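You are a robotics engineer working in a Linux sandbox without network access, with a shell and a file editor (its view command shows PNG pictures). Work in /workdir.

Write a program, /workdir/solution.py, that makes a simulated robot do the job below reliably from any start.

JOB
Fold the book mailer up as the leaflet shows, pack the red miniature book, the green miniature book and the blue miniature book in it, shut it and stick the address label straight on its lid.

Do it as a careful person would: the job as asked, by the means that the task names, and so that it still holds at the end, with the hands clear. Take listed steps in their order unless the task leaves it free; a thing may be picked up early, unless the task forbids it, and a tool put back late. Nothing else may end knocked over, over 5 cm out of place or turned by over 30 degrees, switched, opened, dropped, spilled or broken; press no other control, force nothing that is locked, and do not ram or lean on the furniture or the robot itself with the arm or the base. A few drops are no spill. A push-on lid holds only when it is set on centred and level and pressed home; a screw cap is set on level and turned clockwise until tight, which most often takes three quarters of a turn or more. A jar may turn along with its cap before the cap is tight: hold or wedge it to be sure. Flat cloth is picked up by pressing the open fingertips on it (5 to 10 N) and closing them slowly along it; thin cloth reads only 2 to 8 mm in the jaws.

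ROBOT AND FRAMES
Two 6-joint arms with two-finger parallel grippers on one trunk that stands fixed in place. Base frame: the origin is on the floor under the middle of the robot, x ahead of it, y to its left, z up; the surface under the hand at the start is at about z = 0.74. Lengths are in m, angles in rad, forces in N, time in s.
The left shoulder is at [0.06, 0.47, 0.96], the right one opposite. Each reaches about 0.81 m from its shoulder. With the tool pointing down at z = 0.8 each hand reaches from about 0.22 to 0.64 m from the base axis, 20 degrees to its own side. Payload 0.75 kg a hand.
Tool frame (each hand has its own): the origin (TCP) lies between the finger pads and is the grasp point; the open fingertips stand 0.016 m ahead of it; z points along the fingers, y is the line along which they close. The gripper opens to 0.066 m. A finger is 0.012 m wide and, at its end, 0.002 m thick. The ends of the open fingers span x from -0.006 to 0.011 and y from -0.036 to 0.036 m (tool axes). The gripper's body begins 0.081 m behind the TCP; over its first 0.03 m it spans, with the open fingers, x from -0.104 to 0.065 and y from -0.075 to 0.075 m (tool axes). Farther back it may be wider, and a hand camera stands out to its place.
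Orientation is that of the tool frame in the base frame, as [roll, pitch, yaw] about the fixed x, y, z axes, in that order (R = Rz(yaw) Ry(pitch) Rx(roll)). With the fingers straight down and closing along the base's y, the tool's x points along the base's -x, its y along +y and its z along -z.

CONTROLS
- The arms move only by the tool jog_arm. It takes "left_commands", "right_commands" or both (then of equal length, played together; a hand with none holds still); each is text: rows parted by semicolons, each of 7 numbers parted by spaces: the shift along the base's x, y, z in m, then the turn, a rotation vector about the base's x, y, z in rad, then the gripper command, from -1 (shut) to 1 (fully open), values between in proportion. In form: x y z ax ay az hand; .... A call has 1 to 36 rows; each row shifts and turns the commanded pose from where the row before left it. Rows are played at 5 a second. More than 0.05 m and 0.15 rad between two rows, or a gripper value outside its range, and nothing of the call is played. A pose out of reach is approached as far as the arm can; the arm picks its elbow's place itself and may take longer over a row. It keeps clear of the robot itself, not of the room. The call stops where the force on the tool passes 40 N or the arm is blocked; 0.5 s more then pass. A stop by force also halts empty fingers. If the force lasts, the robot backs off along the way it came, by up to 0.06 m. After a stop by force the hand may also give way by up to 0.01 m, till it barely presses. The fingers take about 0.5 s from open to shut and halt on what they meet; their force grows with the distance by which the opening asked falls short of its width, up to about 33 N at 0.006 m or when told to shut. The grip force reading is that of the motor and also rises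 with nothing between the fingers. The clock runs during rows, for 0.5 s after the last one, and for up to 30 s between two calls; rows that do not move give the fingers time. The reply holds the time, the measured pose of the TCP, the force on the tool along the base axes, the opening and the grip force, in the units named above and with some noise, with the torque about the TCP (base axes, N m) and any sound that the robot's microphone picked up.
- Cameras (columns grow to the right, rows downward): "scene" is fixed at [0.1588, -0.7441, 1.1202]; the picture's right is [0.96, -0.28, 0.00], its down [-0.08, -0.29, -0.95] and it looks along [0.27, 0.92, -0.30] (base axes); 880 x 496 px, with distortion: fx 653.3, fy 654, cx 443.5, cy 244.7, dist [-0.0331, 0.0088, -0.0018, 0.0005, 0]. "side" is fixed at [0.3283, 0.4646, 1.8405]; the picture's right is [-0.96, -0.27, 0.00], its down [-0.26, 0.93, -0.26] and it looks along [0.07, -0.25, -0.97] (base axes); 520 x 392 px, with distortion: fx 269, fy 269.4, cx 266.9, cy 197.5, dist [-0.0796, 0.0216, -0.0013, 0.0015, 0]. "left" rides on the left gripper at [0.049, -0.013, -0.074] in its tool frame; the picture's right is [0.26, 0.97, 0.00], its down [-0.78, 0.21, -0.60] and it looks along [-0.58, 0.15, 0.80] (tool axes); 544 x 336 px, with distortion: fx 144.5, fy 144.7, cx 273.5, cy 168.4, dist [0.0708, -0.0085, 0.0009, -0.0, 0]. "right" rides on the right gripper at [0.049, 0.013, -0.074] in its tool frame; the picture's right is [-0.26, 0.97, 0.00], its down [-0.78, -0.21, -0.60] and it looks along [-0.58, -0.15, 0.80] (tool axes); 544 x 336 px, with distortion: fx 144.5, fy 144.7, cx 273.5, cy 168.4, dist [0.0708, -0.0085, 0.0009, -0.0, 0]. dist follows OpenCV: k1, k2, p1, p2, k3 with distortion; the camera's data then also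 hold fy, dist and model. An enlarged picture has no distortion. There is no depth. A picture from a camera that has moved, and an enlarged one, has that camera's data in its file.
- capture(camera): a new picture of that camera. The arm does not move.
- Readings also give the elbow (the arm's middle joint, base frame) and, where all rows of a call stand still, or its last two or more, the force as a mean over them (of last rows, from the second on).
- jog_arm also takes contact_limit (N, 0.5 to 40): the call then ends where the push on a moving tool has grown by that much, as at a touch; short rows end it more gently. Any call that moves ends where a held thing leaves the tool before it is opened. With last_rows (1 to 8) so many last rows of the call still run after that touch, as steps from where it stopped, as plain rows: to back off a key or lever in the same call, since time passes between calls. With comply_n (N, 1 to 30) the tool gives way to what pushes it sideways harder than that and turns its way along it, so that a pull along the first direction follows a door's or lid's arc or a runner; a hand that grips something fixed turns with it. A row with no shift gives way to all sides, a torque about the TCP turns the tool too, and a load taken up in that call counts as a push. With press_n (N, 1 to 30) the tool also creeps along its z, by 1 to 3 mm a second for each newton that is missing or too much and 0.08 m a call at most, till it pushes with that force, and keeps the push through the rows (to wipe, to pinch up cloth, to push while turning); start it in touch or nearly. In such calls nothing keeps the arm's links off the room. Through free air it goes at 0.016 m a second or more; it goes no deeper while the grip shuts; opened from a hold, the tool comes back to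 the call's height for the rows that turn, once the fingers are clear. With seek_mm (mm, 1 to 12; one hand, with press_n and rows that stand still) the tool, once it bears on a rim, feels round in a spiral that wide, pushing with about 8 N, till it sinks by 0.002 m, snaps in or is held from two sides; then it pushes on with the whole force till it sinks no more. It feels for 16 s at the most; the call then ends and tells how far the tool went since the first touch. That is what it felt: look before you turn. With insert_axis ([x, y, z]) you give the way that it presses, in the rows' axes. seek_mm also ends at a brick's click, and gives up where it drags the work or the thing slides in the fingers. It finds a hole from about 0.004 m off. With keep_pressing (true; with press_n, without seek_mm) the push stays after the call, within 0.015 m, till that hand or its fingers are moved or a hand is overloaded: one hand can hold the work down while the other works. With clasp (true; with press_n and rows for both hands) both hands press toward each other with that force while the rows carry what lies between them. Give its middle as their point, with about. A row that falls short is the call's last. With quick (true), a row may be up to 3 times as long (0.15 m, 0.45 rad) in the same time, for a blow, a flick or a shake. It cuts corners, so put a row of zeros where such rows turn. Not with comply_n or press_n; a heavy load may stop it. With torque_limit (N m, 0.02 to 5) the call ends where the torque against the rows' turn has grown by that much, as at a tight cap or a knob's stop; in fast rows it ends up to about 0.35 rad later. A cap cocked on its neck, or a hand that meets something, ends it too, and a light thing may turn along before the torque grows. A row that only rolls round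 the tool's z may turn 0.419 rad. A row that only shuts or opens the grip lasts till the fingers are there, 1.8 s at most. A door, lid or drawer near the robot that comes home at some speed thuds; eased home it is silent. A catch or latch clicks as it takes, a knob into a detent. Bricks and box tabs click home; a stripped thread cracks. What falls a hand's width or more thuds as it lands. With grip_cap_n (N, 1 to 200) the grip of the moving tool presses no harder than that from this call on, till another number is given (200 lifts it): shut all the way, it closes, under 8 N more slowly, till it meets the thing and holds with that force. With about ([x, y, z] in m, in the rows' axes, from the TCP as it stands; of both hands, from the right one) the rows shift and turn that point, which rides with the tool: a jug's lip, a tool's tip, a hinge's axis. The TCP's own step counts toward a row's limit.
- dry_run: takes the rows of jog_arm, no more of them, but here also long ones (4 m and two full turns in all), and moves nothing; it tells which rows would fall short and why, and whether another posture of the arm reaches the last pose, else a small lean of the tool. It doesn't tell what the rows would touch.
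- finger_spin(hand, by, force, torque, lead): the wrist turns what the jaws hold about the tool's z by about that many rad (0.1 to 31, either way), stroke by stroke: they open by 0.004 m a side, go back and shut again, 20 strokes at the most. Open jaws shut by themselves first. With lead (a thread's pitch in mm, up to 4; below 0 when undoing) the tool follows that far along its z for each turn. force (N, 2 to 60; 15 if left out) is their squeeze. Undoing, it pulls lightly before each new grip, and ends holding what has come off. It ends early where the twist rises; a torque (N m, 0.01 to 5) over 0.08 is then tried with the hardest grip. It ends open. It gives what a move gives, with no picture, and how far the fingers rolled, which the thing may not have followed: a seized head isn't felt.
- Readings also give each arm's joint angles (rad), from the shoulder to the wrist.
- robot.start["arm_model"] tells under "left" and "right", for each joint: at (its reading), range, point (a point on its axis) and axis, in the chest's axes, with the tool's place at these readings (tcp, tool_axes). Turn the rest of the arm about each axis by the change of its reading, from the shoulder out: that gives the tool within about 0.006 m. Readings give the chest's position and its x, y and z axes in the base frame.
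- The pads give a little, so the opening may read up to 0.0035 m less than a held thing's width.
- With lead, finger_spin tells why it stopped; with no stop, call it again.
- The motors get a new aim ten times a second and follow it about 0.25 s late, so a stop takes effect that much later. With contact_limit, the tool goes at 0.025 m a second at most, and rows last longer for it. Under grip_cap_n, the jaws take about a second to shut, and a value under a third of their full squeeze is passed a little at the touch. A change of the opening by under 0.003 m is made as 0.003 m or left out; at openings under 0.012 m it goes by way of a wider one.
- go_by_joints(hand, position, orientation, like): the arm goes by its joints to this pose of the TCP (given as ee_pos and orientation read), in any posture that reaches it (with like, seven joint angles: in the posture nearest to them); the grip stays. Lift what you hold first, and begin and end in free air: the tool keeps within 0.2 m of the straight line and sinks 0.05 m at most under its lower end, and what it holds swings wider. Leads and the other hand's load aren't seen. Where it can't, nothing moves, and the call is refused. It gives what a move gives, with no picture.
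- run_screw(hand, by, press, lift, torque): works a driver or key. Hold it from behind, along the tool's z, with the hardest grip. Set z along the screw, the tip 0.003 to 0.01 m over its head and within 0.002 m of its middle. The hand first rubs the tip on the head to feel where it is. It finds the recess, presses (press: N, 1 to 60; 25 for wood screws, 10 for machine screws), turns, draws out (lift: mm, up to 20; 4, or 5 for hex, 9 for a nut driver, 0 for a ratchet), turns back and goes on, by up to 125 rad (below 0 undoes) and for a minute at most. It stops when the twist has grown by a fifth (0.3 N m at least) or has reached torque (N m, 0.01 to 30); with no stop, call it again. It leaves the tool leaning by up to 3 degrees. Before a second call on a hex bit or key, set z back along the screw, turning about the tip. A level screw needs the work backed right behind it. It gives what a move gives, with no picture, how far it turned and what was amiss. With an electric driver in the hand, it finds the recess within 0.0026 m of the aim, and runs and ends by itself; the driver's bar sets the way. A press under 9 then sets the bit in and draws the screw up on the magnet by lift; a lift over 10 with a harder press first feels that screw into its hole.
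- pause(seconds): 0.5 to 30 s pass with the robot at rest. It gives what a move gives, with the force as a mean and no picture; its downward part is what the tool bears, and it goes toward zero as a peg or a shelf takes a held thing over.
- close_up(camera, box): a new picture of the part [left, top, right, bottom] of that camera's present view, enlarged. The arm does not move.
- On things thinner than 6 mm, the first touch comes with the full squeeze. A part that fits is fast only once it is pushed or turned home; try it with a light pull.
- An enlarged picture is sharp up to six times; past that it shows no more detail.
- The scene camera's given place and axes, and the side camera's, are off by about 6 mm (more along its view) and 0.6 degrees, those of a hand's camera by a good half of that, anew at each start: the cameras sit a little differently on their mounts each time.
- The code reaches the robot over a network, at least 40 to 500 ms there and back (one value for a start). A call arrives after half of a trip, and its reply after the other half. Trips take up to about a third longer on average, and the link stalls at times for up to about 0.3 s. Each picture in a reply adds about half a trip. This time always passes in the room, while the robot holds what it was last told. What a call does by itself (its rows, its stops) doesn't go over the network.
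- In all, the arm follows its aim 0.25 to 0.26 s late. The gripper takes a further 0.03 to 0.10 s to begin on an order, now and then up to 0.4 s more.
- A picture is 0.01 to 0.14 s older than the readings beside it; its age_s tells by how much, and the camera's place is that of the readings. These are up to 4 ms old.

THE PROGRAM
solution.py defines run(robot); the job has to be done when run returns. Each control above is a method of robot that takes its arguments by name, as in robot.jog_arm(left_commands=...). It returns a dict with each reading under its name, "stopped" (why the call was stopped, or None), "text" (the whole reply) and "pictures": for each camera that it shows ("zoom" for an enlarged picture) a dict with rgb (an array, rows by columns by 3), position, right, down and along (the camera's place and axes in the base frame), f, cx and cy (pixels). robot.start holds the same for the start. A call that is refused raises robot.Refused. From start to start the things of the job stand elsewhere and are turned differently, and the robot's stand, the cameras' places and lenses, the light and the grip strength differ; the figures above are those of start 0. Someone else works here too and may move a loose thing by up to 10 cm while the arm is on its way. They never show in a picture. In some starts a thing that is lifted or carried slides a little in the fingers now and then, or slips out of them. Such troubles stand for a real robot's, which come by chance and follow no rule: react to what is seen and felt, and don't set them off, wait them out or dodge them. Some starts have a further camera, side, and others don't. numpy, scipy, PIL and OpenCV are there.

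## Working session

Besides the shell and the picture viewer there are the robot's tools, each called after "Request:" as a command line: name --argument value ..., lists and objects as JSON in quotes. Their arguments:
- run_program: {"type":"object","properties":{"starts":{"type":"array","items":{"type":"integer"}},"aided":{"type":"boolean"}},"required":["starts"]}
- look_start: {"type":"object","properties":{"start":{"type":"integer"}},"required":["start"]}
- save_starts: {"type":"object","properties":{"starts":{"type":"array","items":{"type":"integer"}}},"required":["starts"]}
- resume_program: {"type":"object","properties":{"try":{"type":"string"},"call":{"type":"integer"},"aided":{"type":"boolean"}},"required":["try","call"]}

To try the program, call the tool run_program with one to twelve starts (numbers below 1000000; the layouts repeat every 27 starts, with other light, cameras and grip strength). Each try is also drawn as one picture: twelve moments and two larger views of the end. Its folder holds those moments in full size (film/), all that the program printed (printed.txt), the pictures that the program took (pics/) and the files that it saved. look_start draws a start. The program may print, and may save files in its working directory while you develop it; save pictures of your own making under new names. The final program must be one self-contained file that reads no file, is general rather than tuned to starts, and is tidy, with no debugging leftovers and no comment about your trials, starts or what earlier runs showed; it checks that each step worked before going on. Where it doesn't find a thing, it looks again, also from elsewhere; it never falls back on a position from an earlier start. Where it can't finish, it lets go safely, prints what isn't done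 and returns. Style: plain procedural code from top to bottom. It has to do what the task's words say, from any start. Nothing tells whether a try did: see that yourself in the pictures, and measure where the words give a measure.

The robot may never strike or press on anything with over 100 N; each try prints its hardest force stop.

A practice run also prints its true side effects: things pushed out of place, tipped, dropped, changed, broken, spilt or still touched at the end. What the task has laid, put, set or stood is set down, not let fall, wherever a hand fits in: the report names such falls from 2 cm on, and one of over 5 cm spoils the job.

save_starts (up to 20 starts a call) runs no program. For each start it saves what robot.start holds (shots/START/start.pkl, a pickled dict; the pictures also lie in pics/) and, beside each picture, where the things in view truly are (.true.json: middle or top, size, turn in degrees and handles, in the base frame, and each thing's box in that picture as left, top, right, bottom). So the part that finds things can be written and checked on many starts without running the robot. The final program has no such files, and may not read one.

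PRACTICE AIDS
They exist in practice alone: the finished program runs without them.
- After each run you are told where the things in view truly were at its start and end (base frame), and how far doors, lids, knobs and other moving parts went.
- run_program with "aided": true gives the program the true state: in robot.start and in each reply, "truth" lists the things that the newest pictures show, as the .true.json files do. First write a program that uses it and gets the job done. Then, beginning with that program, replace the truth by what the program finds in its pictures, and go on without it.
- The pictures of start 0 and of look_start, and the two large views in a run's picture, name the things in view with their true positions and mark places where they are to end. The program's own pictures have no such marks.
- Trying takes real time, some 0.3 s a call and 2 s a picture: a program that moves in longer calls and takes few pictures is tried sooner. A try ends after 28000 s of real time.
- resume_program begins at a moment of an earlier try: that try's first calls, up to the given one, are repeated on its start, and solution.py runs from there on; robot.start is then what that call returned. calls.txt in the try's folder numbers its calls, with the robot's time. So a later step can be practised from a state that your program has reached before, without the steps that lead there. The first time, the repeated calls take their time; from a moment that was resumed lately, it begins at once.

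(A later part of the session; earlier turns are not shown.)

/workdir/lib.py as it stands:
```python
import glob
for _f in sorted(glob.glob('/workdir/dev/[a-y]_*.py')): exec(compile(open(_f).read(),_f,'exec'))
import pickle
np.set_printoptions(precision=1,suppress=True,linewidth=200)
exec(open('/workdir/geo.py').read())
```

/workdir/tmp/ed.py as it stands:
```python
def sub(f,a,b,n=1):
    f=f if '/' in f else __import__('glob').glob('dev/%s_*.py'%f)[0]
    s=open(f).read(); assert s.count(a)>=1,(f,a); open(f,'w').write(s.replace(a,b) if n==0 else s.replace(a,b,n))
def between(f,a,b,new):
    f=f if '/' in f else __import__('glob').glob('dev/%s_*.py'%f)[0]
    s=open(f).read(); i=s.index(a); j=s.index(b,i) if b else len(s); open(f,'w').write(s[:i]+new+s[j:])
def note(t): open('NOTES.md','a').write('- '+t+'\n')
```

Request:
run_program --starts '[28,32,31,33,36,48,52,39]' --aided true

```text
start 28: the program ran to its end; ended at 1252 s after 674 calls; force stops 7, the hardest at 55 N; side effects: none; picture: runs/094_start28/film.png
truly, at the start (base frame, m): book mailer middle [0.299, 0.062, 0.741], turned -113.0 degrees; miniature book middle [0.384, 0.587, 0.76], turned -166.0 degrees; book mailer inside top [0.302, 0.06, 0.743], turned -113.0 degrees; miniature book middle [0.415, 0.484, 0.76], turned -163.0 degrees; miniature book middle [0.446, 0.38, 0.76], turned -160.0 degrees; address label middle [0.335, -0.321, 0.815], turned -54.0 degrees; book mailer front wall middle [0.222, 0.094, 0.741], turned to 0.0 degrees (shut 90.0, open 0.0); book mailer back wall middle [0.375, 0.03, 0.741], turned to -0.0 degrees (shut 90.0, open 0.0); book mailer right outer wall middle [0.246, -0.063, 0.741], turned to -0.0 degrees (shut 90.0, open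 0.0); book mailer right front ear middle [0.176, -0.019, 0.741], turned to -0.0 degrees (shut 90.0, open 0.0); book mailer right back ear middle [0.326, -0.083, 0.741], turned to 0.0 degrees (shut 90.0, open 0.0); book mailer right wall top middle [0.233, -0.095, 0.741], turned to -0.0 degrees (shut 90.0, open 0.0); book mailer left outer wall middle [0.351, 0.186, 0.741], turned to -0.0 degrees (shut 90.0, open 0.0); book mailer lid middle [0.45, -0.002, 0.741], turned to -0.0 degrees (shut 90.0, open 0.0); book mailer right inner wall middle [0.219, -0.126, 0.741], turned to -0.0 degrees (shut 90.0, open 0.0); book mailer left front ear middle [0.271, 0.206, 0.741], turned to -0.0 degrees (shut 90.0, open 0.0)
truly, at the end (base frame, m): book mailer middle [0.358, 0.111, 0.741], turned -89.0 degrees; miniature book middle [0.366, 0.05, 0.751], turned 91.0 degrees; book mailer inside top [0.362, 0.111, 0.743], turned -89.0 degrees; miniature book middle [0.36, 0.17, 0.751], turned 86.0 degrees; miniature book middle [0.357, 0.109, 0.751], turned 93.0 degrees; address label middle [0.354, 0.103, 0.804], turned -91.0 degrees; book mailer right wall top middle [0.36, 0.011, 0.804], turned to 93.9 degrees (shut 90.0, open 0.0); book mailer left wall top middle [0.355, 0.211, 0.804], turned to 94.4 degrees (shut 90.0, open 0.0); book mailer right outer wall middle [0.36, 0.007, 0.773], turned to 89.6 degrees (shut 90.0, open 0.0); book mailer left outer wall middle [0.355, 0.214, 0.773], turned to 89.6 degrees (shut 90.0, open 0.0); book mailer right front ear middle [0.331, 0.01, 0.772], turned to 89.4 degrees (shut 90.0, open 0.0); book mailer right lid wing middle [0.361, 0.019, 0.779], turned to 89.5 degrees (shut 90.0, open 0.0); book mailer left lid wing middle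 [0.357, 0.203, 0.779], turned to 89.8 degrees (shut 90.0, open 0.0); book mailer left front ear middle [0.326, 0.21, 0.772], turned to 89.5 degrees (shut 90.0, open 0.0); book mailer right inner wall middle [0.36, 0.015, 0.773], turned to 85.5 degrees (shut 90.0, open 0.0); book mailer left inner wall middle [0.356, 0.207, 0.773], turned to 84.9 degrees (shut 90.0, open 0.0)
truly, parts that move: book mailer front wall turns from 90 (shut) to 0 (open) degrees: 0 at the start, 0 to 160.2 on the way, 89.2 at the end; book mailer back wall turns from 90 (shut) to 0 (open) degrees: -0 at the start, -0 to 100.7 on the way, 91.2 at the end; book mailer right outer wall turns from 90 (shut) to 0 (open) degrees: -0 at the start, -0.1 to 90.5 on the way, 89.6 at the end; book mailer right front ear turns from 90 (shut) to 0 (open) degrees: -0 at the start, -75 to 172 on the way, 89.4 at the end; book mailer right back ear turns from 90 (shut) to 0 (open) degrees: 0 at the start, -56.9 to 172 on the way, 89.5 at the end; book mailer right wall top turns from 90 (shut) to 0 (open) degrees: -0 at the start, -0.3 to 98.7 on the way, 93.9 at the end; book mailer left outer wall turns from 90 (shut) to 0 (open) degrees: -0 at the start, -0 to 90.7 on the way, 89.6 at the end; book mailer lid turns from 90 (shut) to 0 (open) degrees: -0 at the start, -11.6 to 91.5 on the way, 91.5 at the end
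DONE

start 32: the program ran to its end; ended at 1071 s after 607 calls; force stops 0; side effects: none; picture: runs/094_start32/film.png
truly, at the start (base frame, m): book mailer middle [0.307, 0.048, 0.741], turned -121.0 degrees; miniature book middle [0.54, 0.433, 0.76], turned 91.0 degrees; book mailer inside top [0.311, 0.046, 0.743], turned -121.0 degrees; miniature book middle [0.432, 0.426, 0.76], turned 94.0 degrees; miniature book middle [0.324, 0.42, 0.76], turned 97.0 degrees; address label middle [0.324, -0.312, 0.815], turned -63.0 degrees; book board middle [0.432, 0.426, 0.746], turned 94.0 degrees; book mailer left inner wall middle [0.411, 0.223, 0.741], turned to -0.0 degrees (shut 90.0, open 0.0); book mailer right outer wall middle [0.238, -0.068, 0.741], turned to -0.0 degrees (shut 90.0, open 0.0); book mailer left wall top middle [0.394, 0.194, 0.741], turned to -0.0 degrees (shut 90.0, open 0.0); book mailer right back ear middle [0.315, -0.099, 0.741], turned to 0.0 degrees (shut 90.0, open 0.0); book mailer back wall middle [0.379, 0.006, 0.741], turned to -0.0 degrees (shut 90.0, open 0.0); book mailer right wall top middle [0.221, -0.098, 0.741], turned to -0.0 degrees (shut 90.0, open 0.0); book mailer right front ear middle [0.175, -0.016, 0.741], turned to -0.0 degrees (shut 90.0, open 0.0); book mailer front wall middle [0.236, 0.09, 0.741], turned to 0.0 degrees (shut 90.0, open 0.0); book mailer left front ear middle [0.3, 0.195, 0.741], turned to -0.0 degrees (shut 90.0, open 0.0)
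truly, at the end (base frame, m): book mailer middle [0.369, 0.092, 0.741], turned -92.0 degrees; miniature book middle [0.373, 0.03, 0.751], turned -88.0 degrees; book mailer inside top [0.373, 0.092, 0.743], turned -92.0 degrees; miniature book middle [0.377, 0.153, 0.751], turned -97.0 degrees; miniature book middle [0.371, 0.091, 0.751], turned -92.0 degrees; address label middle [0.366, 0.085, 0.804], turned -94.0 degrees; book mailer right wall top middle [0.367, -0.008, 0.804], turned to 91.5 degrees (shut 90.0, open 0.0); book mailer left wall top middle [0.372, 0.192, 0.804], turned to 94.3 degrees (shut 90.0, open 0.0); book mailer right outer wall middle [0.367, -0.011, 0.773], turned to 89.6 degrees (shut 90.0, open 0.0); book mailer right front ear middle [0.338, -0.007, 0.772], turned to 89.4 degrees (shut 90.0, open 0.0); book mailer right lid wing middle [0.368, 0.0, 0.779], turned to 89.6 degrees (shut 90.0, open 0.0); book mailer left outer wall middle [0.372, 0.196, 0.773], turned to 89.6 degrees (shut 90.0, open 0.0); book mailer right inner wall middle [0.367, -0.004, 0.774], turned to 87.9 degrees (shut 90.0, open 0.0); book mailer left lid wing middle [0.373, 0.185, 0.779], turned to 89.0 degrees (shut 90.0, open 0.0); book mailer left front ear middle [0.343, 0.193, 0.772], turned to 89.4 degrees (shut 90.0, open 0.0); book mailer left inner wall middle [0.372, 0.189, 0.773], turned to 85.0 degrees (shut 90.0, open 0.0)
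truly, parts that move: book mailer left inner wall turns from 90 (shut) to 0 (open) degrees: -0 at the start, -0 to 109.4 on the way, 85 at the end; book mailer right outer wall turns from 90 (shut) to 0 (open) degrees: -0 at the start, -0 to 90.5 on the way, 89.6 at the end; book mailer left wall top turns from 90 (shut) to 0 (open) degrees: -0 at the start, -0 to 98.2 on the way, 94.3 at the end; book mailer right back ear turns from 90 (shut) to 0 (open) degrees: 0 at the start, -49.7 to 172 on the way, 89.5 at the end; book mailer back wall turns from 90 (shut) to 0 (open) degrees: -0 at the start, -0 to 91.5 on the way, 91.2 at the end; book mailer right wall top turns from 90 (shut) to 0 (open) degrees: -0 at the start, -0.4 to 98.8 on the way, 91.5 at the end; book mailer right front ear turns from 90 (shut) to 0 (open) degrees: -0 at the start, -73 to 172 on the way, 89.4 at the end; book mailer front wall turns from 90 (shut) to 0 (open) degrees: 0 at the start, 0 to 159.7 on the way, 89.2 at the end
DONE

start 31: the program ran to its end; ended at 440 s after 249 calls; force stops 0; side effects: none; picture: runs/094_start31/film.png
truly, at the start (base frame, m): book mailer middle [0.381, -0.025, 0.741], turned -89.0 degrees; miniature book middle [0.544, 0.475, 0.76], turned -153.0 degrees; book mailer inside top [0.385, -0.025, 0.743], turned -89.0 degrees; miniature book middle [0.597, 0.381, 0.76], turned -150.0 degrees; miniature book middle [0.651, 0.287, 0.76], turned -147.0 degrees; address label middle [0.383, -0.333, 0.815], turned -123.0 degrees; book mailer front wall middle [0.298, -0.027, 0.741], turned to 0.0 degrees (shut 90.0, open 0.0); book mailer right front ear middle [0.302, -0.149, 0.741], turned to -0.0 degrees (shut 90.0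, open 0.0); book mailer left front ear middle [0.297, 0.096, 0.741], turned to -0.0 degrees (shut 90.0, open 0.0); book mailer right outer wall middle [0.384, -0.16, 0.741], turned to -0.0 degrees (shut 90.0, open 0.0); book mailer right wall top middle [0.384, -0.195, 0.741], turned to -0.0 degrees (shut 90.0, open 0.0); book mailer left outer wall middle [0.379, 0.11, 0.741], turned to -0.0 degrees (shut 90.0, open 0.0); book mailer back wall middle [0.464, -0.024, 0.741], turned to -0.0 degrees (shut 90.0, open 0.0); book mailer right inner wall middle [0.385, -0.229, 0.741], turned to -0.0 degrees (shut 90.0, open 0.0); book mailer left inner wall middle [0.378, 0.179, 0.741], turned to -0.0 degrees (shut 90.0, open 0.0); book mailer right back ear middle [0.465, -0.146, 0.741], turned to 0.0 degrees (shut 90.0, open 0.0)
truly, at the end (base frame, m): book mailer middle [0.366, 0.01, 0.741], turned -91.0 degrees; miniature book middle [0.544, 0.475, 0.76], turned -153.0 degrees; book mailer inside top [0.37, 0.01, 0.743], turned -91.0 degrees; miniature book middle [0.597, 0.381, 0.76], turned -150.0 degrees; miniature book middle [0.651, 0.287, 0.76], turned -147.0 degrees; address label middle [0.383, -0.333, 0.815], turned -123.0 degrees; book mailer left lid wing middle [0.442, 0.124, 0.852], turned to -0.4 degrees (shut 90.0, open 0.0); book mailer right lid wing middle [0.445, -0.105, 0.851], turned to -15.2 degrees (shut 90.0, open 0.0); book mailer right front ear middle [0.299, -0.107, 0.772], turned to -39.0 degrees (shut 90.0, open 0.0); book mailer left front ear middle [0.302, 0.128, 0.772], turned to -39.0 degrees (shut 90.0, open 0.0); book mailer right inner wall middle [0.364, -0.194, 0.742], turned to -0.1 degrees (shut 90.0, open 0.0); book mailer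 left inner wall middle [0.369, 0.214, 0.741], turned to 0.4 degrees (shut 90.0, open 0.0); book mailer right wall top middle [0.364, -0.16, 0.742], turned to 0.1 degrees (shut 90.0, open 0.0); book mailer left wall top middle [0.368, 0.18, 0.742], turned to -0.4 degrees (shut 90.0, open 0.0); book mailer right back ear middle [0.432, -0.111, 0.769], turned to -25.3 degrees (shut 90.0, open 0.0); book mailer right outer wall middle [0.365, -0.125, 0.742], turned to 0.1 degrees (shut 90.0, open 0.0)
truly, parts that move: book mailer front wall turns from 90 (shut) to 0 (open) degrees: 0 at the start, 0 to 160.3 on the way, 90.4 at the end; book mailer right front ear turns from 90 (shut) to 0 (open) degrees: -0 at the start, -75.1 to -0 on the way, -39 at the end; book mailer left front ear turns from 90 (shut) to 0 (open) degrees: -0 at the start, -75.1 to -0 on the way, -39 at the end; book mailer right outer wall turns from 90 (shut) to 0 (open) degrees: -0 at the start, -0 to 0.9 on the way, 0.1 at the end; book mailer right wall top turns from 90 (shut) to 0 (open) degrees: -0 at the start, -0 to 0.2 on the way, 0.1 at the end; book mailer left outer wall turns from 90 (shut) to 0 (open) degrees: -0 at the start, -0 to 0.5 on the way, 0 at the end; book mailer back wall turns from 90 (shut) to 0 (open) degrees: -0 at the start, -0 to 80.9 on the way, 78.6 at the end; book mailer right inner wall turns from 90 (shut) to 0 (open) degrees: -0 at the start, -0.1 to -0 on the way, -0.1 at the end
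not done: could not bend the left wing back

start 33: the program ran to its end; ended at 1143 s after 694 calls; force stops 1, the hardest at 40 N; side effects: none; picture: runs/094_start33/film.png
truly, at the start (base frame, m): book mailer middle [0.322, 0.104, 0.741], turned -83.0 degrees; miniature book middle [0.261, 0.534, 0.76], turned -87.0 degrees; book mailer inside top [0.326, 0.105, 0.743], turned -83.0 degrees; miniature book middle [0.368, 0.546, 0.76], turned -84.0 degrees; miniature book middle [0.476, 0.558, 0.76], turned -81.0 degrees; address label middle [0.261, -0.261, 0.815], turned -61.0 degrees; book mailer front wall middle [0.24, 0.094, 0.741], turned to 0.0 degrees (shut 90.0, open 0.0); book mailer right front ear middle [0.257, -0.028, 0.741], turned to -0.0 degrees (shut 90.0, open 0.0); book mailer right outer wall middle [0.339, -0.03, 0.741], turned to -0.0 degrees (shut 90.0, open 0.0); book mailer right wall top middle [0.344, -0.064, 0.741], turned to -0.0 degrees (shut 90.0, open 0.0); book mailer back wall middle [0.405, 0.114, 0.741], turned to -0.0 degrees (shut 90.0, open 0.0); book mailer right back ear middle [0.419, -0.007, 0.741], turned to 0.0 degrees (shut 90.0, open 0.0); book mailer right inner wall middle [0.348, -0.098, 0.741], turned to -0.0 degrees (shut 90.0, open 0.0); book mailer left front ear middle [0.226, 0.215, 0.741], turned to -0.0 degrees (shut 90.0, open 0.0); book mailer left outer wall middle [0.305, 0.238, 0.741], turned to -0.0 degrees (shut 90.0, open 0.0); book mailer right lid wing middle [0.5, 0.011, 0.741], turned to 0.0 degrees (shut 90.0, open 0.0)
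truly, at the end (base frame, m): book mailer middle [0.404, 0.087, 0.741], turned -90.0 degrees; miniature book middle [0.41, 0.025, 0.751], turned 91.0 degrees; miniature book middle [0.411, 0.145, 0.751], turned 81.0 degrees; miniature book middle [0.405, 0.086, 0.751], turned 89.0 degrees; address label middle [0.401, 0.08, 0.804], turned -93.0 degrees; book mailer right wall top middle [0.403, -0.013, 0.804], turned to 94.1 degrees (shut 90.0, open 0.0); book mailer left wall top middle [0.404, 0.187, 0.805], turned to 90.0 degrees (shut 90.0, open 0.0); book mailer right outer wall middle [0.403, -0.016, 0.773], turned to 89.6 degrees (shut 90.0, open 0.0); book mailer right front ear middle [0.374, -0.013, 0.772], turned to 89.4 degrees (shut 90.0, open 0.0); book mailer right lid wing middle [0.405, -0.005, 0.779], turned to 89.1 degrees (shut 90.0, open 0.0); book mailer left outer wall middle [0.404, 0.191, 0.773], turned to 89.6 degrees (shut 90.0, open 0.0); book mailer left lid wing middle [0.406, 0.18, 0.779], turned to 89.1 degrees (shut 90.0, open 0.0); book mailer right inner wall middle [0.403, -0.009, 0.773], turned to 85.2 degrees (shut 90.0, open 0.0); book mailer left front ear middle [0.375, 0.187, 0.772], turned to 89.4 degrees (shut 90.0, open 0.0); book mailer left inner wall middle [0.404, 0.184, 0.774], turned to 89.3 degrees (shut 90.0, open 0.0); book mailer right back ear middle [0.432, -0.013, 0.771], turned to 89.5 degrees (shut 90.0, open 0.0)
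truly, parts that move: book mailer front wall turns from 90 (shut) to 0 (open) degrees: 0 at the start, 0 to 161 on the way, 89.2 at the end; book mailer right front ear turns from 90 (shut) to 0 (open) degrees: -0 at the start, -77.4 to 172 on the way, 89.4 at the end; book mailer right outer wall turns from 90 (shut) to 0 (open) degrees: -0 at the start, -0 to 90.4 on the way, 89.6 at the end; book mailer right wall top turns from 90 (shut) to 0 (open) degrees: -0 at the start, -0.4 to 99 on the way, 94.1 at the end; book mailer back wall turns from 90 (shut) to 0 (open) degrees: -0 at the start, -0 to 91.2 on the way, 91.2 at the end; book mailer right back ear turns from 90 (shut) to 0 (open) degrees: 0 at the start, -55.5 to 172 on the way, 89.5 at the end; book mailer right inner wall turns from 90 (shut) to 0 (open) degrees: -0 at the start, -0 to 110.4 on the way, 85.2 at the end; book mailer left front ear turns from 90 (shut) to 0 (open) degrees: -0 at the start, -77.4 to 172 on the way, 89.4 at the end
DONE

start 36: the program ran to its end; ended at 502 s after 249 calls; force stops 0; side effects: none; picture: runs/094_start36/film.png
truly, at the start (base frame, m): book mailer middle [0.35, 0.075, 0.741], turned -123.0 degrees; miniature book middle [0.506, 0.328, 0.76], turned -40.0 degrees; book mailer inside top [0.353, 0.073, 0.743], turned -123.0 degrees; miniature book middle [0.571, 0.415, 0.76], turned -37.0 degrees; miniature book middle [0.636, 0.501, 0.76], turned -34.0 degrees; address label middle [0.396, -0.253, 0.815], turned -104.0 degrees; book board middle [0.571, 0.415, 0.746], turned -37.0 degrees; book mailer left inner wall middle [0.46, 0.247, 0.741], turned to -0.0 degrees (shut 90.0, open 0.0); book mailer left wall top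 middle [0.441, 0.219, 0.741], turned to -0.0 degrees (shut 90.0, open 0.0); book mailer left front ear middle [0.347, 0.222, 0.741], turned to -0.0 degrees (shut 90.0, open 0.0); book mailer right outer wall middle [0.278, -0.039, 0.741], turned to -0.0 degrees (shut 90.0, open 0.0); book mailer left outer wall middle [0.423, 0.189, 0.741], turned to -0.0 degrees (shut 90.0, open 0.0); book mailer right wall top middle [0.259, -0.068, 0.741], turned to -0.0 degrees (shut 90.0, open 0.0); book mailer right back ear middle [0.353, -0.072, 0.741], turned to 0.0 degrees (shut 90.0, open 0.0); book mailer right front ear middle [0.215, 0.016, 0.741], turned to -0.0 degrees (shut 90.0, open 0.0); book mailer right inner wall middle [0.241, -0.097, 0.741], turned to -0.0 degrees (shut 90.0, open 0.0)
truly, at the end (base frame, m): book mailer middle [0.337, 0.038, 0.741], turned -105.0 degrees; miniature book middle [0.506, 0.329, 0.76], turned -40.0 degrees; book mailer inside top [0.341, 0.037, 0.743], turned -105.0 degrees; miniature book middle [0.571, 0.415, 0.76], turned -37.0 degrees; miniature book middle [0.636, 0.502, 0.76], turned -34.0 degrees; address label middle [0.396, -0.253, 0.815], turned -104.0 degrees; book mailer right lid wing middle [0.382, -0.093, 0.851], turned to -0.7 degrees (shut 90.0, open 0.0); book mailer left lid wing middle [0.447, 0.127, 0.85], turned to -17.4 degrees (shut 90.0, open 0.0); book mailer left front ear middle [0.302, 0.168, 0.772], turned to -42.4 degrees (shut 90.0, open 0.0); book mailer left inner wall middle [0.389, 0.235, 0.742], turned to -0.1 degrees (shut 90.0, open 0.0); book mailer right front ear middle [0.242, -0.057, 0.772], turned to -42.2 degrees (shut 90.0, open 0.0); book mailer left wall top middle [0.38,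 0.202, 0.742], turned to 0.0 degrees (shut 90.0, open 0.0); book mailer right inner wall middle [0.284, -0.159, 0.742], turned to 0.2 degrees (shut 90.0, open 0.0); book mailer right wall top middle [0.293, -0.126, 0.742], turned to -0.2 degrees (shut 90.0, open 0.0); book mailer left back ear middle [0.432, 0.138, 0.769], turned to -21.3 degrees (shut 90.0, open 0.0); book mailer left outer wall middle [0.371, 0.169, 0.742], turned to 0.2 degrees (shut 90.0, open 0.0)
truly, parts that move: book mailer left inner wall turns from 90 (shut) to 0 (open) degrees: -0 at the start, -0.1 to -0 on the way, -0.1 at the end; book mailer left wall top turns from 90 (shut) to 0 (open) degrees: -0 at the start, -0 to 0.1 on the way, 0 at the end; book mailer left front ear turns from 90 (shut) to 0 (open) degrees: -0 at the start, -77.4 to -0 on the way, -42.4 at the end; book mailer right outer wall turns from 90 (shut) to 0 (open) degrees: -0 at the start, -0 to 1.5 on the way, 0.3 at the end; book mailer left outer wall turns from 90 (shut) to 0 (open) degrees: -0 at the start, -0.1 to 1 on the way, 0.2 at the end; book mailer right wall top turns from 90 (shut) to 0 (open) degrees: -0 at the start, -0.4 to 0.2 on the way, -0.2 at the end; book mailer right back ear turns from 90 (shut) to 0 (open) degrees: 0 at the start, -46.3 to 0.1 on the way, -21.4 at the end; book mailer right front ear turns from 90 (shut) to 0 (open) degrees: -0 at the start, -77.4 to -0 on the way, -42.2 at the end
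not done: could not fold the left back ear in

start 48: the program ran to its end; ended at 1236 s after 735 calls; force stops 0; side effects: none; picture: runs/094_start48/film.png
truly, at the start (base frame, m): book mailer middle [0.383, 0.097, 0.741], turned -60.0 degrees; miniature book middle [0.587, 0.496, 0.76], turned 125.0 degrees; book mailer inside top [0.386, 0.099, 0.743], turned -60.0 degrees; miniature book middle [0.501, 0.431, 0.76], turned 128.0 degrees; miniature book middle [0.416, 0.365, 0.76], turned 131.0 degrees; address label middle [0.379, -0.344, 0.815], turned -55.0 degrees; book mailer front wall middle [0.311, 0.056, 0.741], turned to 0.0 degrees (shut 90.0, open 0.0); book mailer right front ear middle [0.374, -0.05, 0.741], turned to -0.0 degrees (shut 90.0, open 0.0); book mailer left front ear middle [0.251, 0.162, 0.741], turned to -0.0 degrees (shut 90.0, open 0.0); book mailer right outer wall middle [0.45, -0.02, 0.741], turned to -0.0 degrees (shut 90.0, open 0.0); book mailer right wall top middle [0.468, -0.05, 0.741], turned to -0.0 degrees (shut 90.0, open 0.0); book mailer left outer wall middle [0.315, 0.214, 0.741], turned to -0.0 degrees (shut 90.0, open 0.0); book board middle [0.501, 0.431, 0.746], turned 128.0 degrees; book mailer back wall middle [0.455, 0.139, 0.741], turned to -0.0 degrees (shut 90.0, open 0.0); book mailer left lid wing middle [0.467, 0.279, 0.741], turned to 0.0 degrees (shut 90.0, open 0.0); book mailer right inner wall middle [0.485, -0.079, 0.741], turned to -0.0 degrees (shut 90.0, open 0.0)
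truly, at the end (base frame, m): book mailer middle [0.392, 0.092, 0.741], turned -90.0 degrees; miniature book middle [0.401, 0.032, 0.751], turned 95.0 degrees; book mailer inside top [0.396, 0.092, 0.743], turned -90.0 degrees; miniature book middle [0.4, 0.159, 0.751], turned -90.0 degrees; miniature book middle [0.392, 0.104, 0.751], turned -88.0 degrees; address label middle [0.379, -0.344, 0.815], turned -55.0 degrees; book mailer right lid wing middle [0.391, 0.0, 0.82], turned to 89.1 degrees (shut 90.0, open 0.0); book mailer left lid wing middle [0.39, 0.185, 0.82], turned to 88.9 degrees (shut 90.0, open 0.0); book mailer right wall top middle [0.393, -0.008, 0.804], turned to 94.0 degrees (shut 90.0, open 0.0); book mailer left wall top middle [0.392, 0.192, 0.804], turned to 93.5 degrees (shut 90.0, open 0.0); book mailer right outer wall middle [0.393, -0.011, 0.773], turned to 89.6 degrees (shut 90.0, open 0.0); book mailer left outer wall middle [0.392, 0.196, 0.773], turned to 89.6 degrees (shut 90.0, open 0.0); book mailer left front ear middle [0.363, 0.192, 0.771], turned to 89.5 degrees (shut 90.0, open 0.0); book mailer right inner wall middle [0.393, -0.004, 0.773], turned to 85.3 degrees (shut 90.0, open 0.0); book mailer left inner wall middle [0.392, 0.189, 0.773], turned to 85.8 degrees (shut 90.0, open 0.0); book mailer right back ear middle [0.421, -0.008, 0.771], turned to 89.6 degrees (shut 90.0, open 0.0)
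truly, parts that move: book mailer front wall turns from 90 (shut) to 0 (open) degrees: 0 at the start, 0 to 160.8 on the way, 90.5 at the end; book mailer right front ear turns from 90 (shut) to 0 (open) degrees: -0 at the start, -76.8 to 172 on the way, 90 at the end; book mailer left front ear turns from 90 (shut) to 0 (open) degrees: -0 at the start, -76.8 to 172 on the way, 89.5 at the end; book mailer right outer wall turns from 90 (shut) to 0 (open) degrees: -0 at the start, -0.4 to 90.5 on the way, 89.6 at the end; book mailer right wall top turns from 90 (shut) to 0 (open) degrees: -0 at the start, -0 to 98.7 on the way, 94 at the end; book mailer left outer wall turns from 90 (shut) to 0 (open) degrees: -0 at the start, -0 to 90.4 on the way, 89.6 at the end; book mailer back wall turns from 90 (shut) to 0 (open) degrees: -0 at the start, -0 to 91.1 on the way, 90.7 at the end; book mailer left lid wing turns from 90 (shut) to 0 (open) degrees: 0 at the start, -15.6 to 172 on the way, 88.9 at the end
not done: could not open the half-shut lid again

start 52: the program ran to its end; ended at 1410 s after 683 calls; force stops 0; side effects: none; picture: runs/094_start52/film.png
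truly, at the start (base frame, m): book mailer middle [0.283, 0.057, 0.741], turned -111.0 degrees; miniature book middle [0.376, 0.473, 0.76], turned -98.0 degrees; book mailer inside top [0.287, 0.055, 0.743], turned -111.0 degrees; miniature book middle [0.484, 0.463, 0.76], turned -95.0 degrees; miniature book middle [0.591, 0.453, 0.76], turned -92.0 degrees; address label middle [0.312, -0.28, 0.815], turned -116.0 degrees; book board middle [0.484, 0.463, 0.746], turned -95.0 degrees; book mailer back wall middle [0.36, 0.027, 0.741], turned to -0.0 degrees (shut 90.0, open 0.0); book mailer right outer wall middle [0.234, -0.069, 0.741], turned to -0.0 degrees (shut 90.0, open 0.0); book mailer right back ear middle [0.314, -0.087, 0.741], turned to 0.0 degrees (shut 90.0, open 0.0); book mailer front wall middle [0.206, 0.087, 0.741], turned to 0.0 degrees (shut 90.0, open 0.0); book mailer left inner wall middle [0.357, 0.247, 0.741], turned to -0.0 degrees (shut 90.0, open 0.0); book mailer right front ear middle [0.162, -0.028, 0.741], turned to -0.0 degrees (shut 90.0, open 0.0); book mailer right wall top middle [0.221, -0.101, 0.741], turned to -0.0 degrees (shut 90.0, open 0.0); book mailer lid middle [0.436, -0.003, 0.741], turned to -0.0 degrees (shut 90.0, open 0.0); book mailer right lid wing middle [0.394, -0.11, 0.741], turned to 0.0 degrees (shut 90.0, open 0.0)
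truly, at the end (base frame, m): book mailer middle [0.39, 0.083, 0.741], turned -93.0 degrees; miniature book middle [0.391, 0.021, 0.751], turned 88.0 degrees; book mailer inside top [0.394, 0.083, 0.743], turned -93.0 degrees; miniature book middle [0.401, 0.143, 0.751], turned 80.0 degrees; miniature book middle [0.392, 0.083, 0.751], turned 86.0 degrees; address label middle [0.386, 0.073, 0.804], turned -93.0 degrees; book mailer left wall top middle [0.396, 0.183, 0.804], turned to 94.3 degrees (shut 90.0, open 0.0); book mailer right wall top middle [0.385, -0.017, 0.804], turned to 94.1 degrees (shut 90.0, open 0.0); book mailer left outer wall middle [0.396, 0.187, 0.773], turned to 89.6 degrees (shut 90.0, open 0.0); book mailer left lid wing middle [0.397, 0.175, 0.779], turned to 89.1 degrees (shut 90.0, open 0.0); book mailer left front ear middle [0.367, 0.185, 0.772], turned to 89.5 degrees (shut 90.0, open 0.0); book mailer left inner wall middle [0.396, 0.179, 0.773], turned to 85.0 degrees (shut 90.0, open 0.0); book mailer right outer wall middle [0.385, -0.02, 0.773], turned to 89.6 degrees (shut 90.0, open 0.0); book mailer right lid wing middle [0.387, -0.009, 0.779], turned to 89.1 degrees (shut 90.0, open 0.0); book mailer right front ear middle [0.356, -0.015, 0.772], turned to 89.4 degrees (shut 90.0, open 0.0); book mailer right inner wall middle [0.385, -0.013, 0.773], turned to 85.2 degrees (shut 90.0, open 0.0)
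truly, parts that move: book mailer back wall turns from 90 (shut) to 0 (open) degrees: -0 at the start, -0 to 92 on the way, 91.2 at the end; book mailer right outer wall turns from 90 (shut) to 0 (open) degrees: -0 at the start, -0 to 90.5 on the way, 89.6 at the end; book mailer right back ear turns from 90 (shut) to 0 (open) degrees: 0 at the start, -51.9 to 172 on the way, 89.5 at the end; book mailer front wall turns from 90 (shut) to 0 (open) degrees: 0 at the start, 0 to 160.8 on the way, 89.2 at the end; book mailer left inner wall turns from 90 (shut) to 0 (open) degrees: -0 at the start, -0.1 to 108.8 on the way, 85 at the end; book mailer right front ear turns from 90 (shut) to 0 (open) degrees: -0 at the start, -76.8 to 172 on the way, 89.4 at the end; book mailer right wall top turns from 90 (shut) to 0 (open) degrees: -0 at the start, -0.5 to 99 on the way, 94.1 at the end; book mailer lid turns from 90 (shut) to 0 (open) degrees: -0 at the start, -14 to 91.5 on the way, 91.5 at the end
DONE

start 39: the program ran to its end; ended at 1192 s after 703 calls; force stops 0; side effects: none; picture: runs/094_start39/film.png
truly, at the start (base frame, m): book mailer middle [0.306, -0.029, 0.741], turned -104.0 degrees; miniature book middle [0.358, 0.368, 0.76], turned -66.0 degrees; book mailer inside top [0.31, -0.029, 0.743], turned -104.0 degrees; miniature book middle [0.454, 0.417, 0.76], turned -63.0 degrees; miniature book middle [0.549, 0.467, 0.76], turned -60.0 degrees; address label middle [0.257, -0.362, 0.815], turned -73.0 degrees; book mailer back wall middle [0.387, -0.049, 0.741], turned to -0.0 degrees (shut 90.0, open 0.0); book mailer left back ear middle [0.415, 0.071, 0.741], turned to 0.0 degrees (shut 90.0, open 0.0);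 book mailer left outer wall middle [0.339, 0.103, 0.741], turned to -0.0 degrees (shut 90.0, open 0.0); book mailer front wall middle [0.226, -0.009, 0.741], turned to 0.0 degrees (shut 90.0, open 0.0); book board middle [0.454, 0.417, 0.746], turned -63.0 degrees; book mailer lid middle [0.466, -0.068, 0.741], turned to -0.0 degrees (shut 90.0, open 0.0); book mailer left wall top middle [0.347, 0.136, 0.741], turned to -0.0 degrees (shut 90.0, open 0.0); book mailer left front ear middle [0.257, 0.11, 0.741], turned to -0.0 degrees (shut 90.0, open 0.0); book mailer left lid wing middle [0.494, 0.043, 0.741], turned to 0.0 degrees (shut 90.0, open 0.0); book mailer right back ear middle [0.356, -0.167, 0.741], turned to 0.0 degrees (shut 90.0, open 0.0)
truly, at the end (base frame, m): book mailer middle [0.378, 0.115, 0.741], turned -85.0 degrees; miniature book middle [0.388, 0.054, 0.751], turned 95.0 degrees; book mailer inside top [0.382, 0.116, 0.743], turned -85.0 degrees; miniature book middle [0.376, 0.177, 0.751], turned 93.0 degrees; miniature book middle [0.381, 0.115, 0.751], turned 94.0 degrees; address label middle [0.257, -0.362, 0.815], turned -73.0 degrees; book mailer left lid wing middle [0.371, 0.203, 0.822], turned to 100.6 degrees (shut 90.0, open 0.0); book mailer right lid wing middle [0.385, 0.028, 0.822], turned to 100.6 degrees (shut 90.0, open 0.0); book mailer left wall top middle [0.37, 0.215, 0.804], turned to 94.0 degrees (shut 90.0, open 0.0); book mailer right wall top middle [0.386, 0.015, 0.805], turned to 87.3 degrees (shut 90.0, open 0.0); book mailer left outer wall middle [0.37, 0.218, 0.773], turned to 89.6 degrees (shut 90.0, open 0.0); book mailer right outer wall middle [0.386, 0.012, 0.773], turned to 89.6 degrees (shut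 90.0, open 0.0); book mailer left front ear middle [0.342, 0.213, 0.771], turned to 90.0 degrees (shut 90.0, open 0.0); book mailer right front ear middle [0.358, 0.013, 0.771], turned to 90.0 degrees (shut 90.0, open 0.0); book mailer right inner wall middle [0.386, 0.019, 0.774], turned to 92.0 degrees (shut 90.0, open 0.0); book mailer left inner wall middle [0.371, 0.211, 0.773], turned to 85.3 degrees (shut 90.0, open 0.0)
truly, parts that move: book mailer back wall turns from 90 (shut) to 0 (open) degrees: -0 at the start, -0 to 91.1 on the way, 90.2 at the end; book mailer left back ear turns from 90 (shut) to 0 (open) degrees: 0 at the start, -55.5 to 172 on the way, 89.5 at the end; book mailer left outer wall turns from 90 (shut) to 0 (open) degrees: -0 at the start, -0 to 90.7 on the way, 89.6 at the end; book mailer front wall turns from 90 (shut) to 0 (open) degrees: 0 at the start, 0 to 160.7 on the way, 90.5 at the end; book mailer lid turns from 90 (shut) to 0 (open) degrees: -0 at the start, -11.4 to 86.9 on the way, 46.5 at the end; book mailer left wall top turns from 90 (shut) to 0 (open) degrees: -0 at the start, -0.4 to 98.4 on the way, 94 at the end; book mailer left front ear turns from 90 (shut) to 0 (open) degrees: -0 at the start, -76.7 to 172 on the way, 90 at the end; book mailer left lid wing turns from 90 (shut) to 0 (open) degrees: 0 at the start, -15.7 to 172 on the way, 100.6 at the end
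not done: could not open the half-shut lid again
```

```bash
cd /workdir && python3 -c "
exec(open('tmp/ed.py').read()); note('run094 (8 aided): DONE 28,32,33,52. Fails: 31 bend_wing; 36 left back ear; 48,39 lid half shut + reopen fails')"; grep -v '^    ~' runs/094_start31/out.txt | cut -c1-200 | tail -30; echo; grep -v '^    ~' runs/094_start36/out.txt | cut -c1-200 | tail -30
```

```text
[268, 219, 221, 262, 219, 215, 158, 174, 186, 188, 211, 222, 241, 251] [0.3 1.1 0.9 0.3 1.3 0.5 1.2 1.6 0.6 1.  0.9 0.8 0.7 0.8]
>> raise the back wall [33, 45s] 382,-26,-89 
   plan back_stances right 16 None
>> raise the front wall [76, 110s] 384,-27,-88 B34 RW25
   plan front_stances left 22 [410.  -0. -90.]
   plan front_stances left 23 None
>> bend the left wing back [150, 228s] 411,-4,-95 B82 F83 LBE-28 LFE-38 RBE-25 RFE-39 RW-11
   plan bend_stances left 19 [370.  10. -90.]
   plan bend_stances left 20 None
trying to bend the left wing back: the wing is not between the fingers
>> bend the left wing back #2 [177, 281s] 370,8,-90 B80 F92 LBE-27 LFE-38 RBE-25 RFE-37 RW-11
   plan bend_stances left 17 None
trying to bend the left wing back: the wing is not between the fingers
>> bend the left wing back #3 [202, 335s] 370,9,-90 B80 F92 LBE-27 LFE-37 RBE-25 RFE-38 RW-11
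   plan bend_stances left 18 None
trying to bend the left wing back: the wing is not between the fingers
>> bend the left wing back #4 [226, 387s] 368,9,-91 B78 F93 LBE-26 LFE-38 RBE-22 RFE-37 RW-11
   plan bend_stances left 11 None
trying to bend the left wing back: the wing is not between the fingers
not done: could not bend the left wing back 367,10,-91 B78 F93 LBE-26 LFE-38 RBE-25 RFE-37 RW-11
cpu 49

[240, 215, 90, 255, 80, 230, 97, 190, 114, 190, 32, 208, 85, 233] [0.4 1.5 1.7 0.5 0.6 1.5 0.7 1.  0.6 1.1 1.4 0.9 0.4 0.3]
>> raise the back wall [33, 59s] 343,75,-122 
   plan back_stances left 18 [ 340.   70. -105.]
   plan back_stances left 18 [ 340.   70. -105.]
   plan back_stances left 18 [ 340.   70. -105.]
   plan back_stances left 18 [ 340.   70. -105.]
>> raise the front wall [118, 198s] 338,79,-107 B34 LW8
   plan front_stances right 19 [440.  60. -75.]
   plan front_stances right 11 None
>> fold the left back ear in [195, 355s] 418,64,-75 B79 F83 LBE-20 LFE-40 LW-20 L-4 RBE-21 RFE-40
   plan ear_stances left 9 [ 330.   40. -105.]
trying to fold the left back ear in: the mailer does not look as expected
>> fold the left back ear in #2 [214, 399s] 331,39,-105 B80 F92 LBE-32 LFE-44 LW-20 RBE-22 RFE-40
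   plan ear_stances left 9 None
trying to fold the left back ear in: the mailer does not look as expected
>> fold the left back ear in #3 [227, 441s] 331,39,-105 B79 F92 LBE-34 LFE-44 LW-20 RBE-21 RFE-41
   plan ear_stances left 9 None
trying to fold the left back ear in: the mailer does not look as expected
>> fold the left back ear in #4 [239, 472s] 331,40,-105 B78 F92 LBE-30 LFE-42 LW-20 RBE-22 RFE-40
   plan ear_stances left 9 None
trying to fold the left back ear in: the mailer does not look as expected
not done: could not fold the left back ear in 331,39,-105 B78 F92 LBE-31 LFE-41 LW-20 RBE-20 RFE-41
cpu 63
```

```bash
cd /workdir && for i in $(seq 0 26); do grep -E '^      [0-9]|tight|trying|not done|Error' tmp/mock/$i.txt | grep -v finger-feeder | cut -c1-130 | sed "s/^/$i: /"; grep -q DONE tmp/mock/$i.txt || echo "$i not finished"; done | head -70
```

```text
2:    tight route left -8.919651635762353 [47.   1.8]
4:    tight route left -8.978934050590123 [47.   1.8]
4:       260 take_label:2180 18 stand right 11 body
8:    tight route right -0.3406550901058659 [7.7 8.1]
15:    tight route left -4.539605600434201 [48.1  2. ]
16:    tight route left -9.669071765692982 [48.4  2. ]
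17:    tight route left -9.009522133078189 [47.   1.8]
19:    tight route left -5.534438454833455 [47.   1.8]
20:    tight route right -0.01202980855492114 [8.5 8.1]
25:       265 take_label:2180 13 stand right 14 plate
```

```bash
cd /workdir && grep -n '' runs/094_start31/out.txt | sed -n 1,45p | cut -c1-190; sed -n '160,178p' runs/094_start31/calls.txt | cut -c1-150; cat tmp/logs.py tmp/ev.py
```

```text
1:[268, 219, 221, 262, 219, 215, 158, 174, 186, 188, 211, 222, 241, 251] [0.3 1.1 0.9 0.3 1.3 0.5 1.2 1.6 0.6 1.  0.9 0.8 0.7 0.8]
2:>> raise the back wall [33, 45s] 382,-26,-89 
3:   plan back_stances right 16 None
4:    ~ 40 raise_back/lift_wing/c m[0,1,0] n104 s0.95  | e[0,1,0] 
5:    ~ 45 raise_back/lift_wing m[0,0,0] n95 s0.94  | e[0,1,0] 
6:    ~ 50 raise_back/lift_wing m[-1,1,0] n80 s0.95 RW5 | e[-2,2,0] 
7:    ~ 52 raise_back/lift_wing m[0,0,0] n84 s0.90  | e[-1,2,0] 
8:    ~ 57 raise_back/lift_wing m[0,1,0] n66 s0.96 RW21 | e[-2,1,0] 
9:    ~ 67 raise_back/c m[1,-1,0] n165 s0.95  | e[-1,1,0] 
10:    ~ 76 raise_back m[1,-1,0] n411 s0.86 B34 tilt0 | e[-1,0,0] 
11:>> raise the front wall [76, 110s] 384,-27,-88 B34 RW25
12:   plan front_stances left 22 [410.  -0. -90.]
13:    ~ 83 aise_front/bring/slide/c m[0,0,0] n47 s0.71  | e[-1,0,0] 
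14:    ~ 88 raise_front/bring m[5,1,1] n173 s0.93 tilt0 | e[-1,0,0] 
15:   plan front_stances left 23 None
16:    ~ 95 raise_front/c m[1,1,0] n222 s0.83 tilt1 | e[0,1,0] 
17:    ~ 103 raise_front m[-2,6,-3] n151 s0.83  | e[1,1,0] 
18:    ~ 124 raise_front m[-2,5,-1] n192 s0.86 F93 LFE-40 RFE-40 | e[0,0,0] 
19:    ~ 133 aise_front/crease_back/c m[-1,-1,0] n131 s0.77 B30 | e[-1,0,0] 
20:    ~ 150 raise_front/crease_back m[3,-11,-3] n592 s0.78 B82 F83 RW-11 LBE-28 RBE-25 | e[0,-1,0] 
21:>> bend the left wing back [150, 228s] 411,-4,-95 B82 F83 LBE-28 LFE-38 RBE-25 RFE-39 RW-11
22:   plan bend_stances left 19 [370.  10. -90.]
23:    ~ 154 ing/carry/steady_front/c m[0,0,0] n289 s0.78  | e[0,-1,0] 
24:    ~ 160 bend_wing/bring m[2,1,0] n198 s0.73 tilt1 | e[1,0,0] 
25:   plan bend_stances left 20 None
26:    ~ 166 bend_wing/c m[-1,0,0] n149 s0.82 B96 | e[0,0,0] B=80(+16)
27:trying to bend the left wing back: the wing is not between the fingers
28:    ~ 177 look_afresh m[1,-1,0] n444 s0.63 tilt-0 B80 F92 LO-0 LT-1 LI-1 LBE-27 LFE-38 RO0 RT-0 RI-0 RBE-25 RFE-37 | e[0,0,0] 
29:>> bend the left wing back #2 [177, 281s] 370,8,-90 B80 F92 LBE-27 LFE-38 RBE-25 RFE-37 RW-11
30:   plan bend_stances left 17 None
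31:    ~ 183 bend_wing/steady_front/c m[0,0,0] n213 s0.58  | e[1,0,0] 
32:    ~ 191 bend_wing/c m[-1,0,0] n160 s0.86 B94 | e[0,0,0] B=80(+14)
33:trying to bend the left wing back: the wing is not between the fingers
34:    ~ 202 look_afresh m[0,-1,0] n431 s0.63 tilt0 B80 F92 LO0 LT-0 LI-1 LBE-27 LFE-37 RO1 RT-0 RI-1 RBE-25 RFE-38 | e[-1,-1,0] 
35:>> bend the left wing back #3 [202, 335s] 370,9,-90 B80 F92 LBE-27 LFE-37 RBE-25 RFE-38 RW-11
36:   plan bend_stances left 18 None
37:    ~ 207 bend_wing/steady_front/c m[0,0,0] n224 s0.60  | e[0,0,0] 
38:    ~ 215 bend_wing/c m[-1,-2,0] n171 s0.89 B91 | e[-1,1,0] B=80(+11)
39:trying to bend the left wing back: the wing is not between the fingers
40:    ~ 226 look_afresh m[1,-1,0] n427 s0.64 tilt-0 B78 F93 LO-0 LT-0 LI-1 LBE-26 LFE-38 RO1 RT-1 RI-1 RBE-22 RFE-37 | e[0,0,0] 
41:>> bend the left wing back #4 [226, 387s] 368,9,-91 B78 F93 LBE-26 LFE-38 RBE-22 RFE-37 RW-11
42:   plan bend_stances left 11 None
43:    ~ 232 bend_wing/steady_front/c m[0,0,0] n215 s0.55  | e[0,0,0] 
44:    ~ 238 bend_wing/c m[-1,0,0] n165 s0.80 B91 | e[-1,1,0] B=79(+13)
45:trying to bend the left wing back: the wing is not between the fingers
160 247.1 s capture
161 254.3 s jog_arm
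162 255.3 s jog_arm
163 256.3 s jog_arm
164 257.3 s jog_arm
165 257.4 s capture
166 257.5 s capture
167 261.7 s jog_arm
168 263.1 s jog_arm
169 263.9 s jog_arm
170 265.1 s jog_arm
171 271.4 s jog_arm
172 273.2 s jog_arm
173 274.0 s jog_arm
174 275.2 s jog_arm
175 281.6 s jog_arm
176 281.6 s capture
177 281.8 s capture
178 294.2 s jog_arm
import pickle,cv2,numpy as np
def load(run):
    out=[]
    with open('/workdir/runs/%s/log.pkl'%run,'rb') as f:
        while True:
            try: out.append(pickle.load(f))
            except EOFError: return out
def unpack(p): return {**p,'rgb':cv2.imdecode(p['rgb'],1)}
exec(open('/workdir/lib.py').read()); _real=estimate if 'estimate' in globals() else None
exec(open('dev/z_dev.py').read()); print=_print
import time,sys; sys.path.insert(0,'tmp')
from logs import *
def overlay(view,place,folds,text):
    im=np.clip(view['pic']['rgb'][...,::-1].astype(float)**.7*5.5,0,255).astype('u1')
    pts,pan,x,ac,ol=seen_edges(view,placed_frames(place,folds))
    for a,o in zip(x,ol): cv2.circle(im,tuple((a*4).round().astype(int)),4,(255,0,255) if o else (255,255,0),-1,cv2.LINE_AA,2)
    cv2.putText(im,text,(4,16),0,.5,(0,255,255),1); return cv2.resize(im,(544,336))
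def setup(run):
    import glob
    S.update(pickle.load(open(sorted(glob.glob('runs/%s/ck_*.pkl'%run))[0],'rb'))); return load(run)
def views_of(e):
    S.update(box=e['box'],folds=e['folds'],load=e['load'],things=e['things'])
    return [make_view(unpack(p)) for p in e['pics']]
def sh(f): return ' '.join('%s%+.0f' % ('tilt' if k == 'base' else ''.join(w[0] for w in k.split()).upper(), v) for k, v in sorted(f.items()))
def rel(place,true): return np.r_[about_z(true[2])[:2,:2].T@(place-true)[:2]*1000,np.degrees(place[2]-true[2])]
def sheet(ims,cols=3):
    while len(ims)%cols: ims.append(ims[0]*0)
    cv2.imwrite('tmp/a.png',np.vstack([np.hstack(ims[i:i+cols]) for i in range(0,len(ims),cols)]))
if __name__=='__main__':
  run=sys.argv[1]; L=setup(run); pick=[int(a) for a in sys.argv[2:]]; ims=[]
  for i,e in enumerate(L):
    if e['kind']!='locate' or pick and i not in pick: continue
    t0=time.time(); V=views_of(e); box,tf=e['true']
    place,f,n,share=fit_mailer(V,e['box'],e['folds'],e['loose'])
    d={k:f[k]-tf.get(k,0) for k in f if (k in e['seen'] or k=='base') and abs(f[k]-tf.get(k,0))>3.5}
    print(i,e['caller'].replace('/confirm','/c')[-26:].ljust(26),'g',rel(e['box'],box).round().astype(int),'e',rel(place,box),n,'%.2f'%share,sh(d),'%.0fs'%(time.time()-t0))
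    if pick: ims+=[overlay(v,place,f,str(i)) for v in V]
  if pick: sheet(ims,2 if len(pick)<3 else 4)
```

```bash
cd /workdir && grep -n '' runs/094_start36/out.txt | sed -n 1,60p | cut -c1-190
```

```text
1:[240, 215, 90, 255, 80, 230, 97, 190, 114, 190, 32, 208, 85, 233] [0.4 1.5 1.7 0.5 0.6 1.5 0.7 1.  0.6 1.1 1.4 0.9 0.4 0.3]
2:>> raise the back wall [33, 59s] 343,75,-122 
3:   plan back_stances left 18 [ 340.   70. -105.]
4:    ~ 40 raise_back/bring/slide/c m[-1,0,0] n85 s0.71  | e[-1,0,0] 
5:    ~ 45 raise_back/bring m[-9,-2,-4] n134 s0.81 tilt0 | e[-1,1,0] 
6:   plan back_stances left 18 [ 340.   70. -105.]
7:    ~ 52 raise_back/bring/slide/c m[0,-1,0] n84 s0.69  | e[-1,0,0] 
8:    ~ 57 raise_back/bring m[-9,-3,-3] n136 s0.80 tilt0 | e[-1,1,0] 
9:   plan back_stances left 18 [ 340.   70. -105.]
10:    ~ 64 raise_back/bring/slide/c m[0,0,0] n97 s0.70  | e[-1,1,0] 
11:    ~ 69 raise_back/bring m[-8,-4,-2] n135 s0.79 tilt0 | e[-1,0,0] 
12:   plan back_stances left 18 [ 340.   70. -105.]
13:    ~ 76 raise_back/bring/slide/c m[0,0,0] n90 s0.73  | e[-1,0,0] 
14:    ~ 81 raise_back/bring m[-8,-3,-2] n134 s0.82 tilt0 | e[-1,1,0] 
15:    ~ 88 raise_back/lift_wing/c m[1,0,0] n99 s0.80  | e[0,1,0] 
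16:    ~ 93 raise_back/lift_wing m[0,0,0] n81 s0.75  | e[0,1,0] 
17:    ~ 99 raise_back/lift_wing m[0,0,0] n86 s0.77 LW8 | e[0,1,0] 
18:    ~ 109 raise_back/c m[0,0,0] n141 s0.84  | e[0,2,0] 
19:    ~ 118 raise_back m[-1,-2,0] n287 s0.70 B34 tilt0 | e[-2,0,0] 
20:>> raise the front wall [118, 198s] 338,79,-107 B34 LW8
21:   plan front_stances right 19 [440.  60. -75.]
22:    ~ 125 aise_front/bring/slide/c m[1,1,0] n100 s0.69  | e[-1,0,0] 
23:    ~ 130 raise_front/bring m[-7,-12,-6] n145 s0.84 tilt0 | e[0,1,0] 
24:   plan front_stances right 11 None
25:    ~ 136 raise_front/c m[-1,0,0] n151 s0.78 tilt0 | e[-1,1,0] 
26:    ~ 144 raise_front m[-1,4,1] n102 s0.68  | e[-4,1,0] 
27:    ~ 165 raise_front m[5,2,1] n160 s0.74 F93 LFE-40 RFE-40 | e[0,1,0] 
28:    ~ 173 aise_front/crease_back/c m[0,1,0] n79 s0.55 B29 | e[0,1,0] 
29:    ~ 195 raise_front/crease_back m[-4,-14,4] n344 s0.63 B79 F83 LW-20 LBE-20 RBE-21 | e[-1,0,0] 
30:>> fold the left back ear in [195, 355s] 418,64,-75 B79 F83 LBE-20 LFE-40 LW-20 L-4 RBE-21 RFE-40
31:   plan ear_stances left 9 [ 330.   40. -105.]
32:    ~ 202 ing/carry/steady_front/c m[-1,1,0] n102 s0.40  | e[-2,1,0] 
33:    ~ 208 fold_ear/bring m[1,1,0] n53 s0.24 tilt-0 | e[-1,1,0] 
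34:trying to fold the left back ear in: the mailer does not look as expected
35:    ~ 214 look_afresh m[1,1,0] n230 s0.45 tilt1 B80 F92 LO-1 LT0 LI-0 LBE-32 LFE-44 RO1 RT-0 RI-0 RBE-22 RFE-40 | e[-2,1,0] 
36:>> fold the left back ear in #2 [214, 399s] 331,39,-105 B80 F92 LBE-32 LFE-44 LW-20 RBE-22 RFE-40
37:   plan ear_stances left 9 None
38:    ~ 221 fold_ear/steady_front/c m[-1,0,0] n56 s0.21  | e[-2,1,0] 
39:trying to fold the left back ear in: the mailer does not look as expected
40:    ~ 227 look_afresh m[0,0,0] n281 s0.47 tilt0 B79 F92 LO-0 LT0 LI-0 LBE-34 LFE-44 RO1 RT-1 RI-1 RBE-21 RFE-41 | e[-2,1,0] LBE=-21(-12)
41:>> fold the left back ear in #3 [227, 441s] 331,39,-105 B79 F92 LBE-34 LFE-44 LW-20 RBE-21 RFE-41
42:   plan ear_stances left 9 None
43:    ~ 233 fold_ear/steady_front/c m[-1,1,0] n63 s0.23  | e[-2,1,0] 
44:trying to fold the left back ear in: the mailer does not look as expected
45:    ~ 239 look_afresh m[0,0,0] n284 s0.46 tilt0 B78 F92 LO-1 LT0 LI0 LBE-30 LFE-42 RO1 RT-1 RI-1 RBE-22 RFE-40 | e[-2,1,0] LBE=-21(-9)
46:>> fold the left back ear in #4 [239, 472s] 331,40,-105 B78 F92 LBE-30 LFE-42 LW-20 RBE-22 RFE-40
47:   plan ear_stances left 9 None
48:    ~ 243 fold_ear/steady_front/c m[-1,0,0] n56 s0.20  | e[-3,1,0] 
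49:trying to fold the left back ear in: the mailer does not look as expected
50:    ~ 249 look_afresh m[0,0,0] n275 s0.45 tilt0 B78 F92 LO-1 LT0 LI0 LBE-31 LFE-41 RO1 RT-1 RI-1 RBE-20 RFE-41 | e[-1,1,0] LBE=-21(-10)
51:not done: could not fold the left back ear in 331,39,-105 B78 F92 LBE-31 LFE-41 LW-20 RBE-20 RFE-41
52:cpu 63
```

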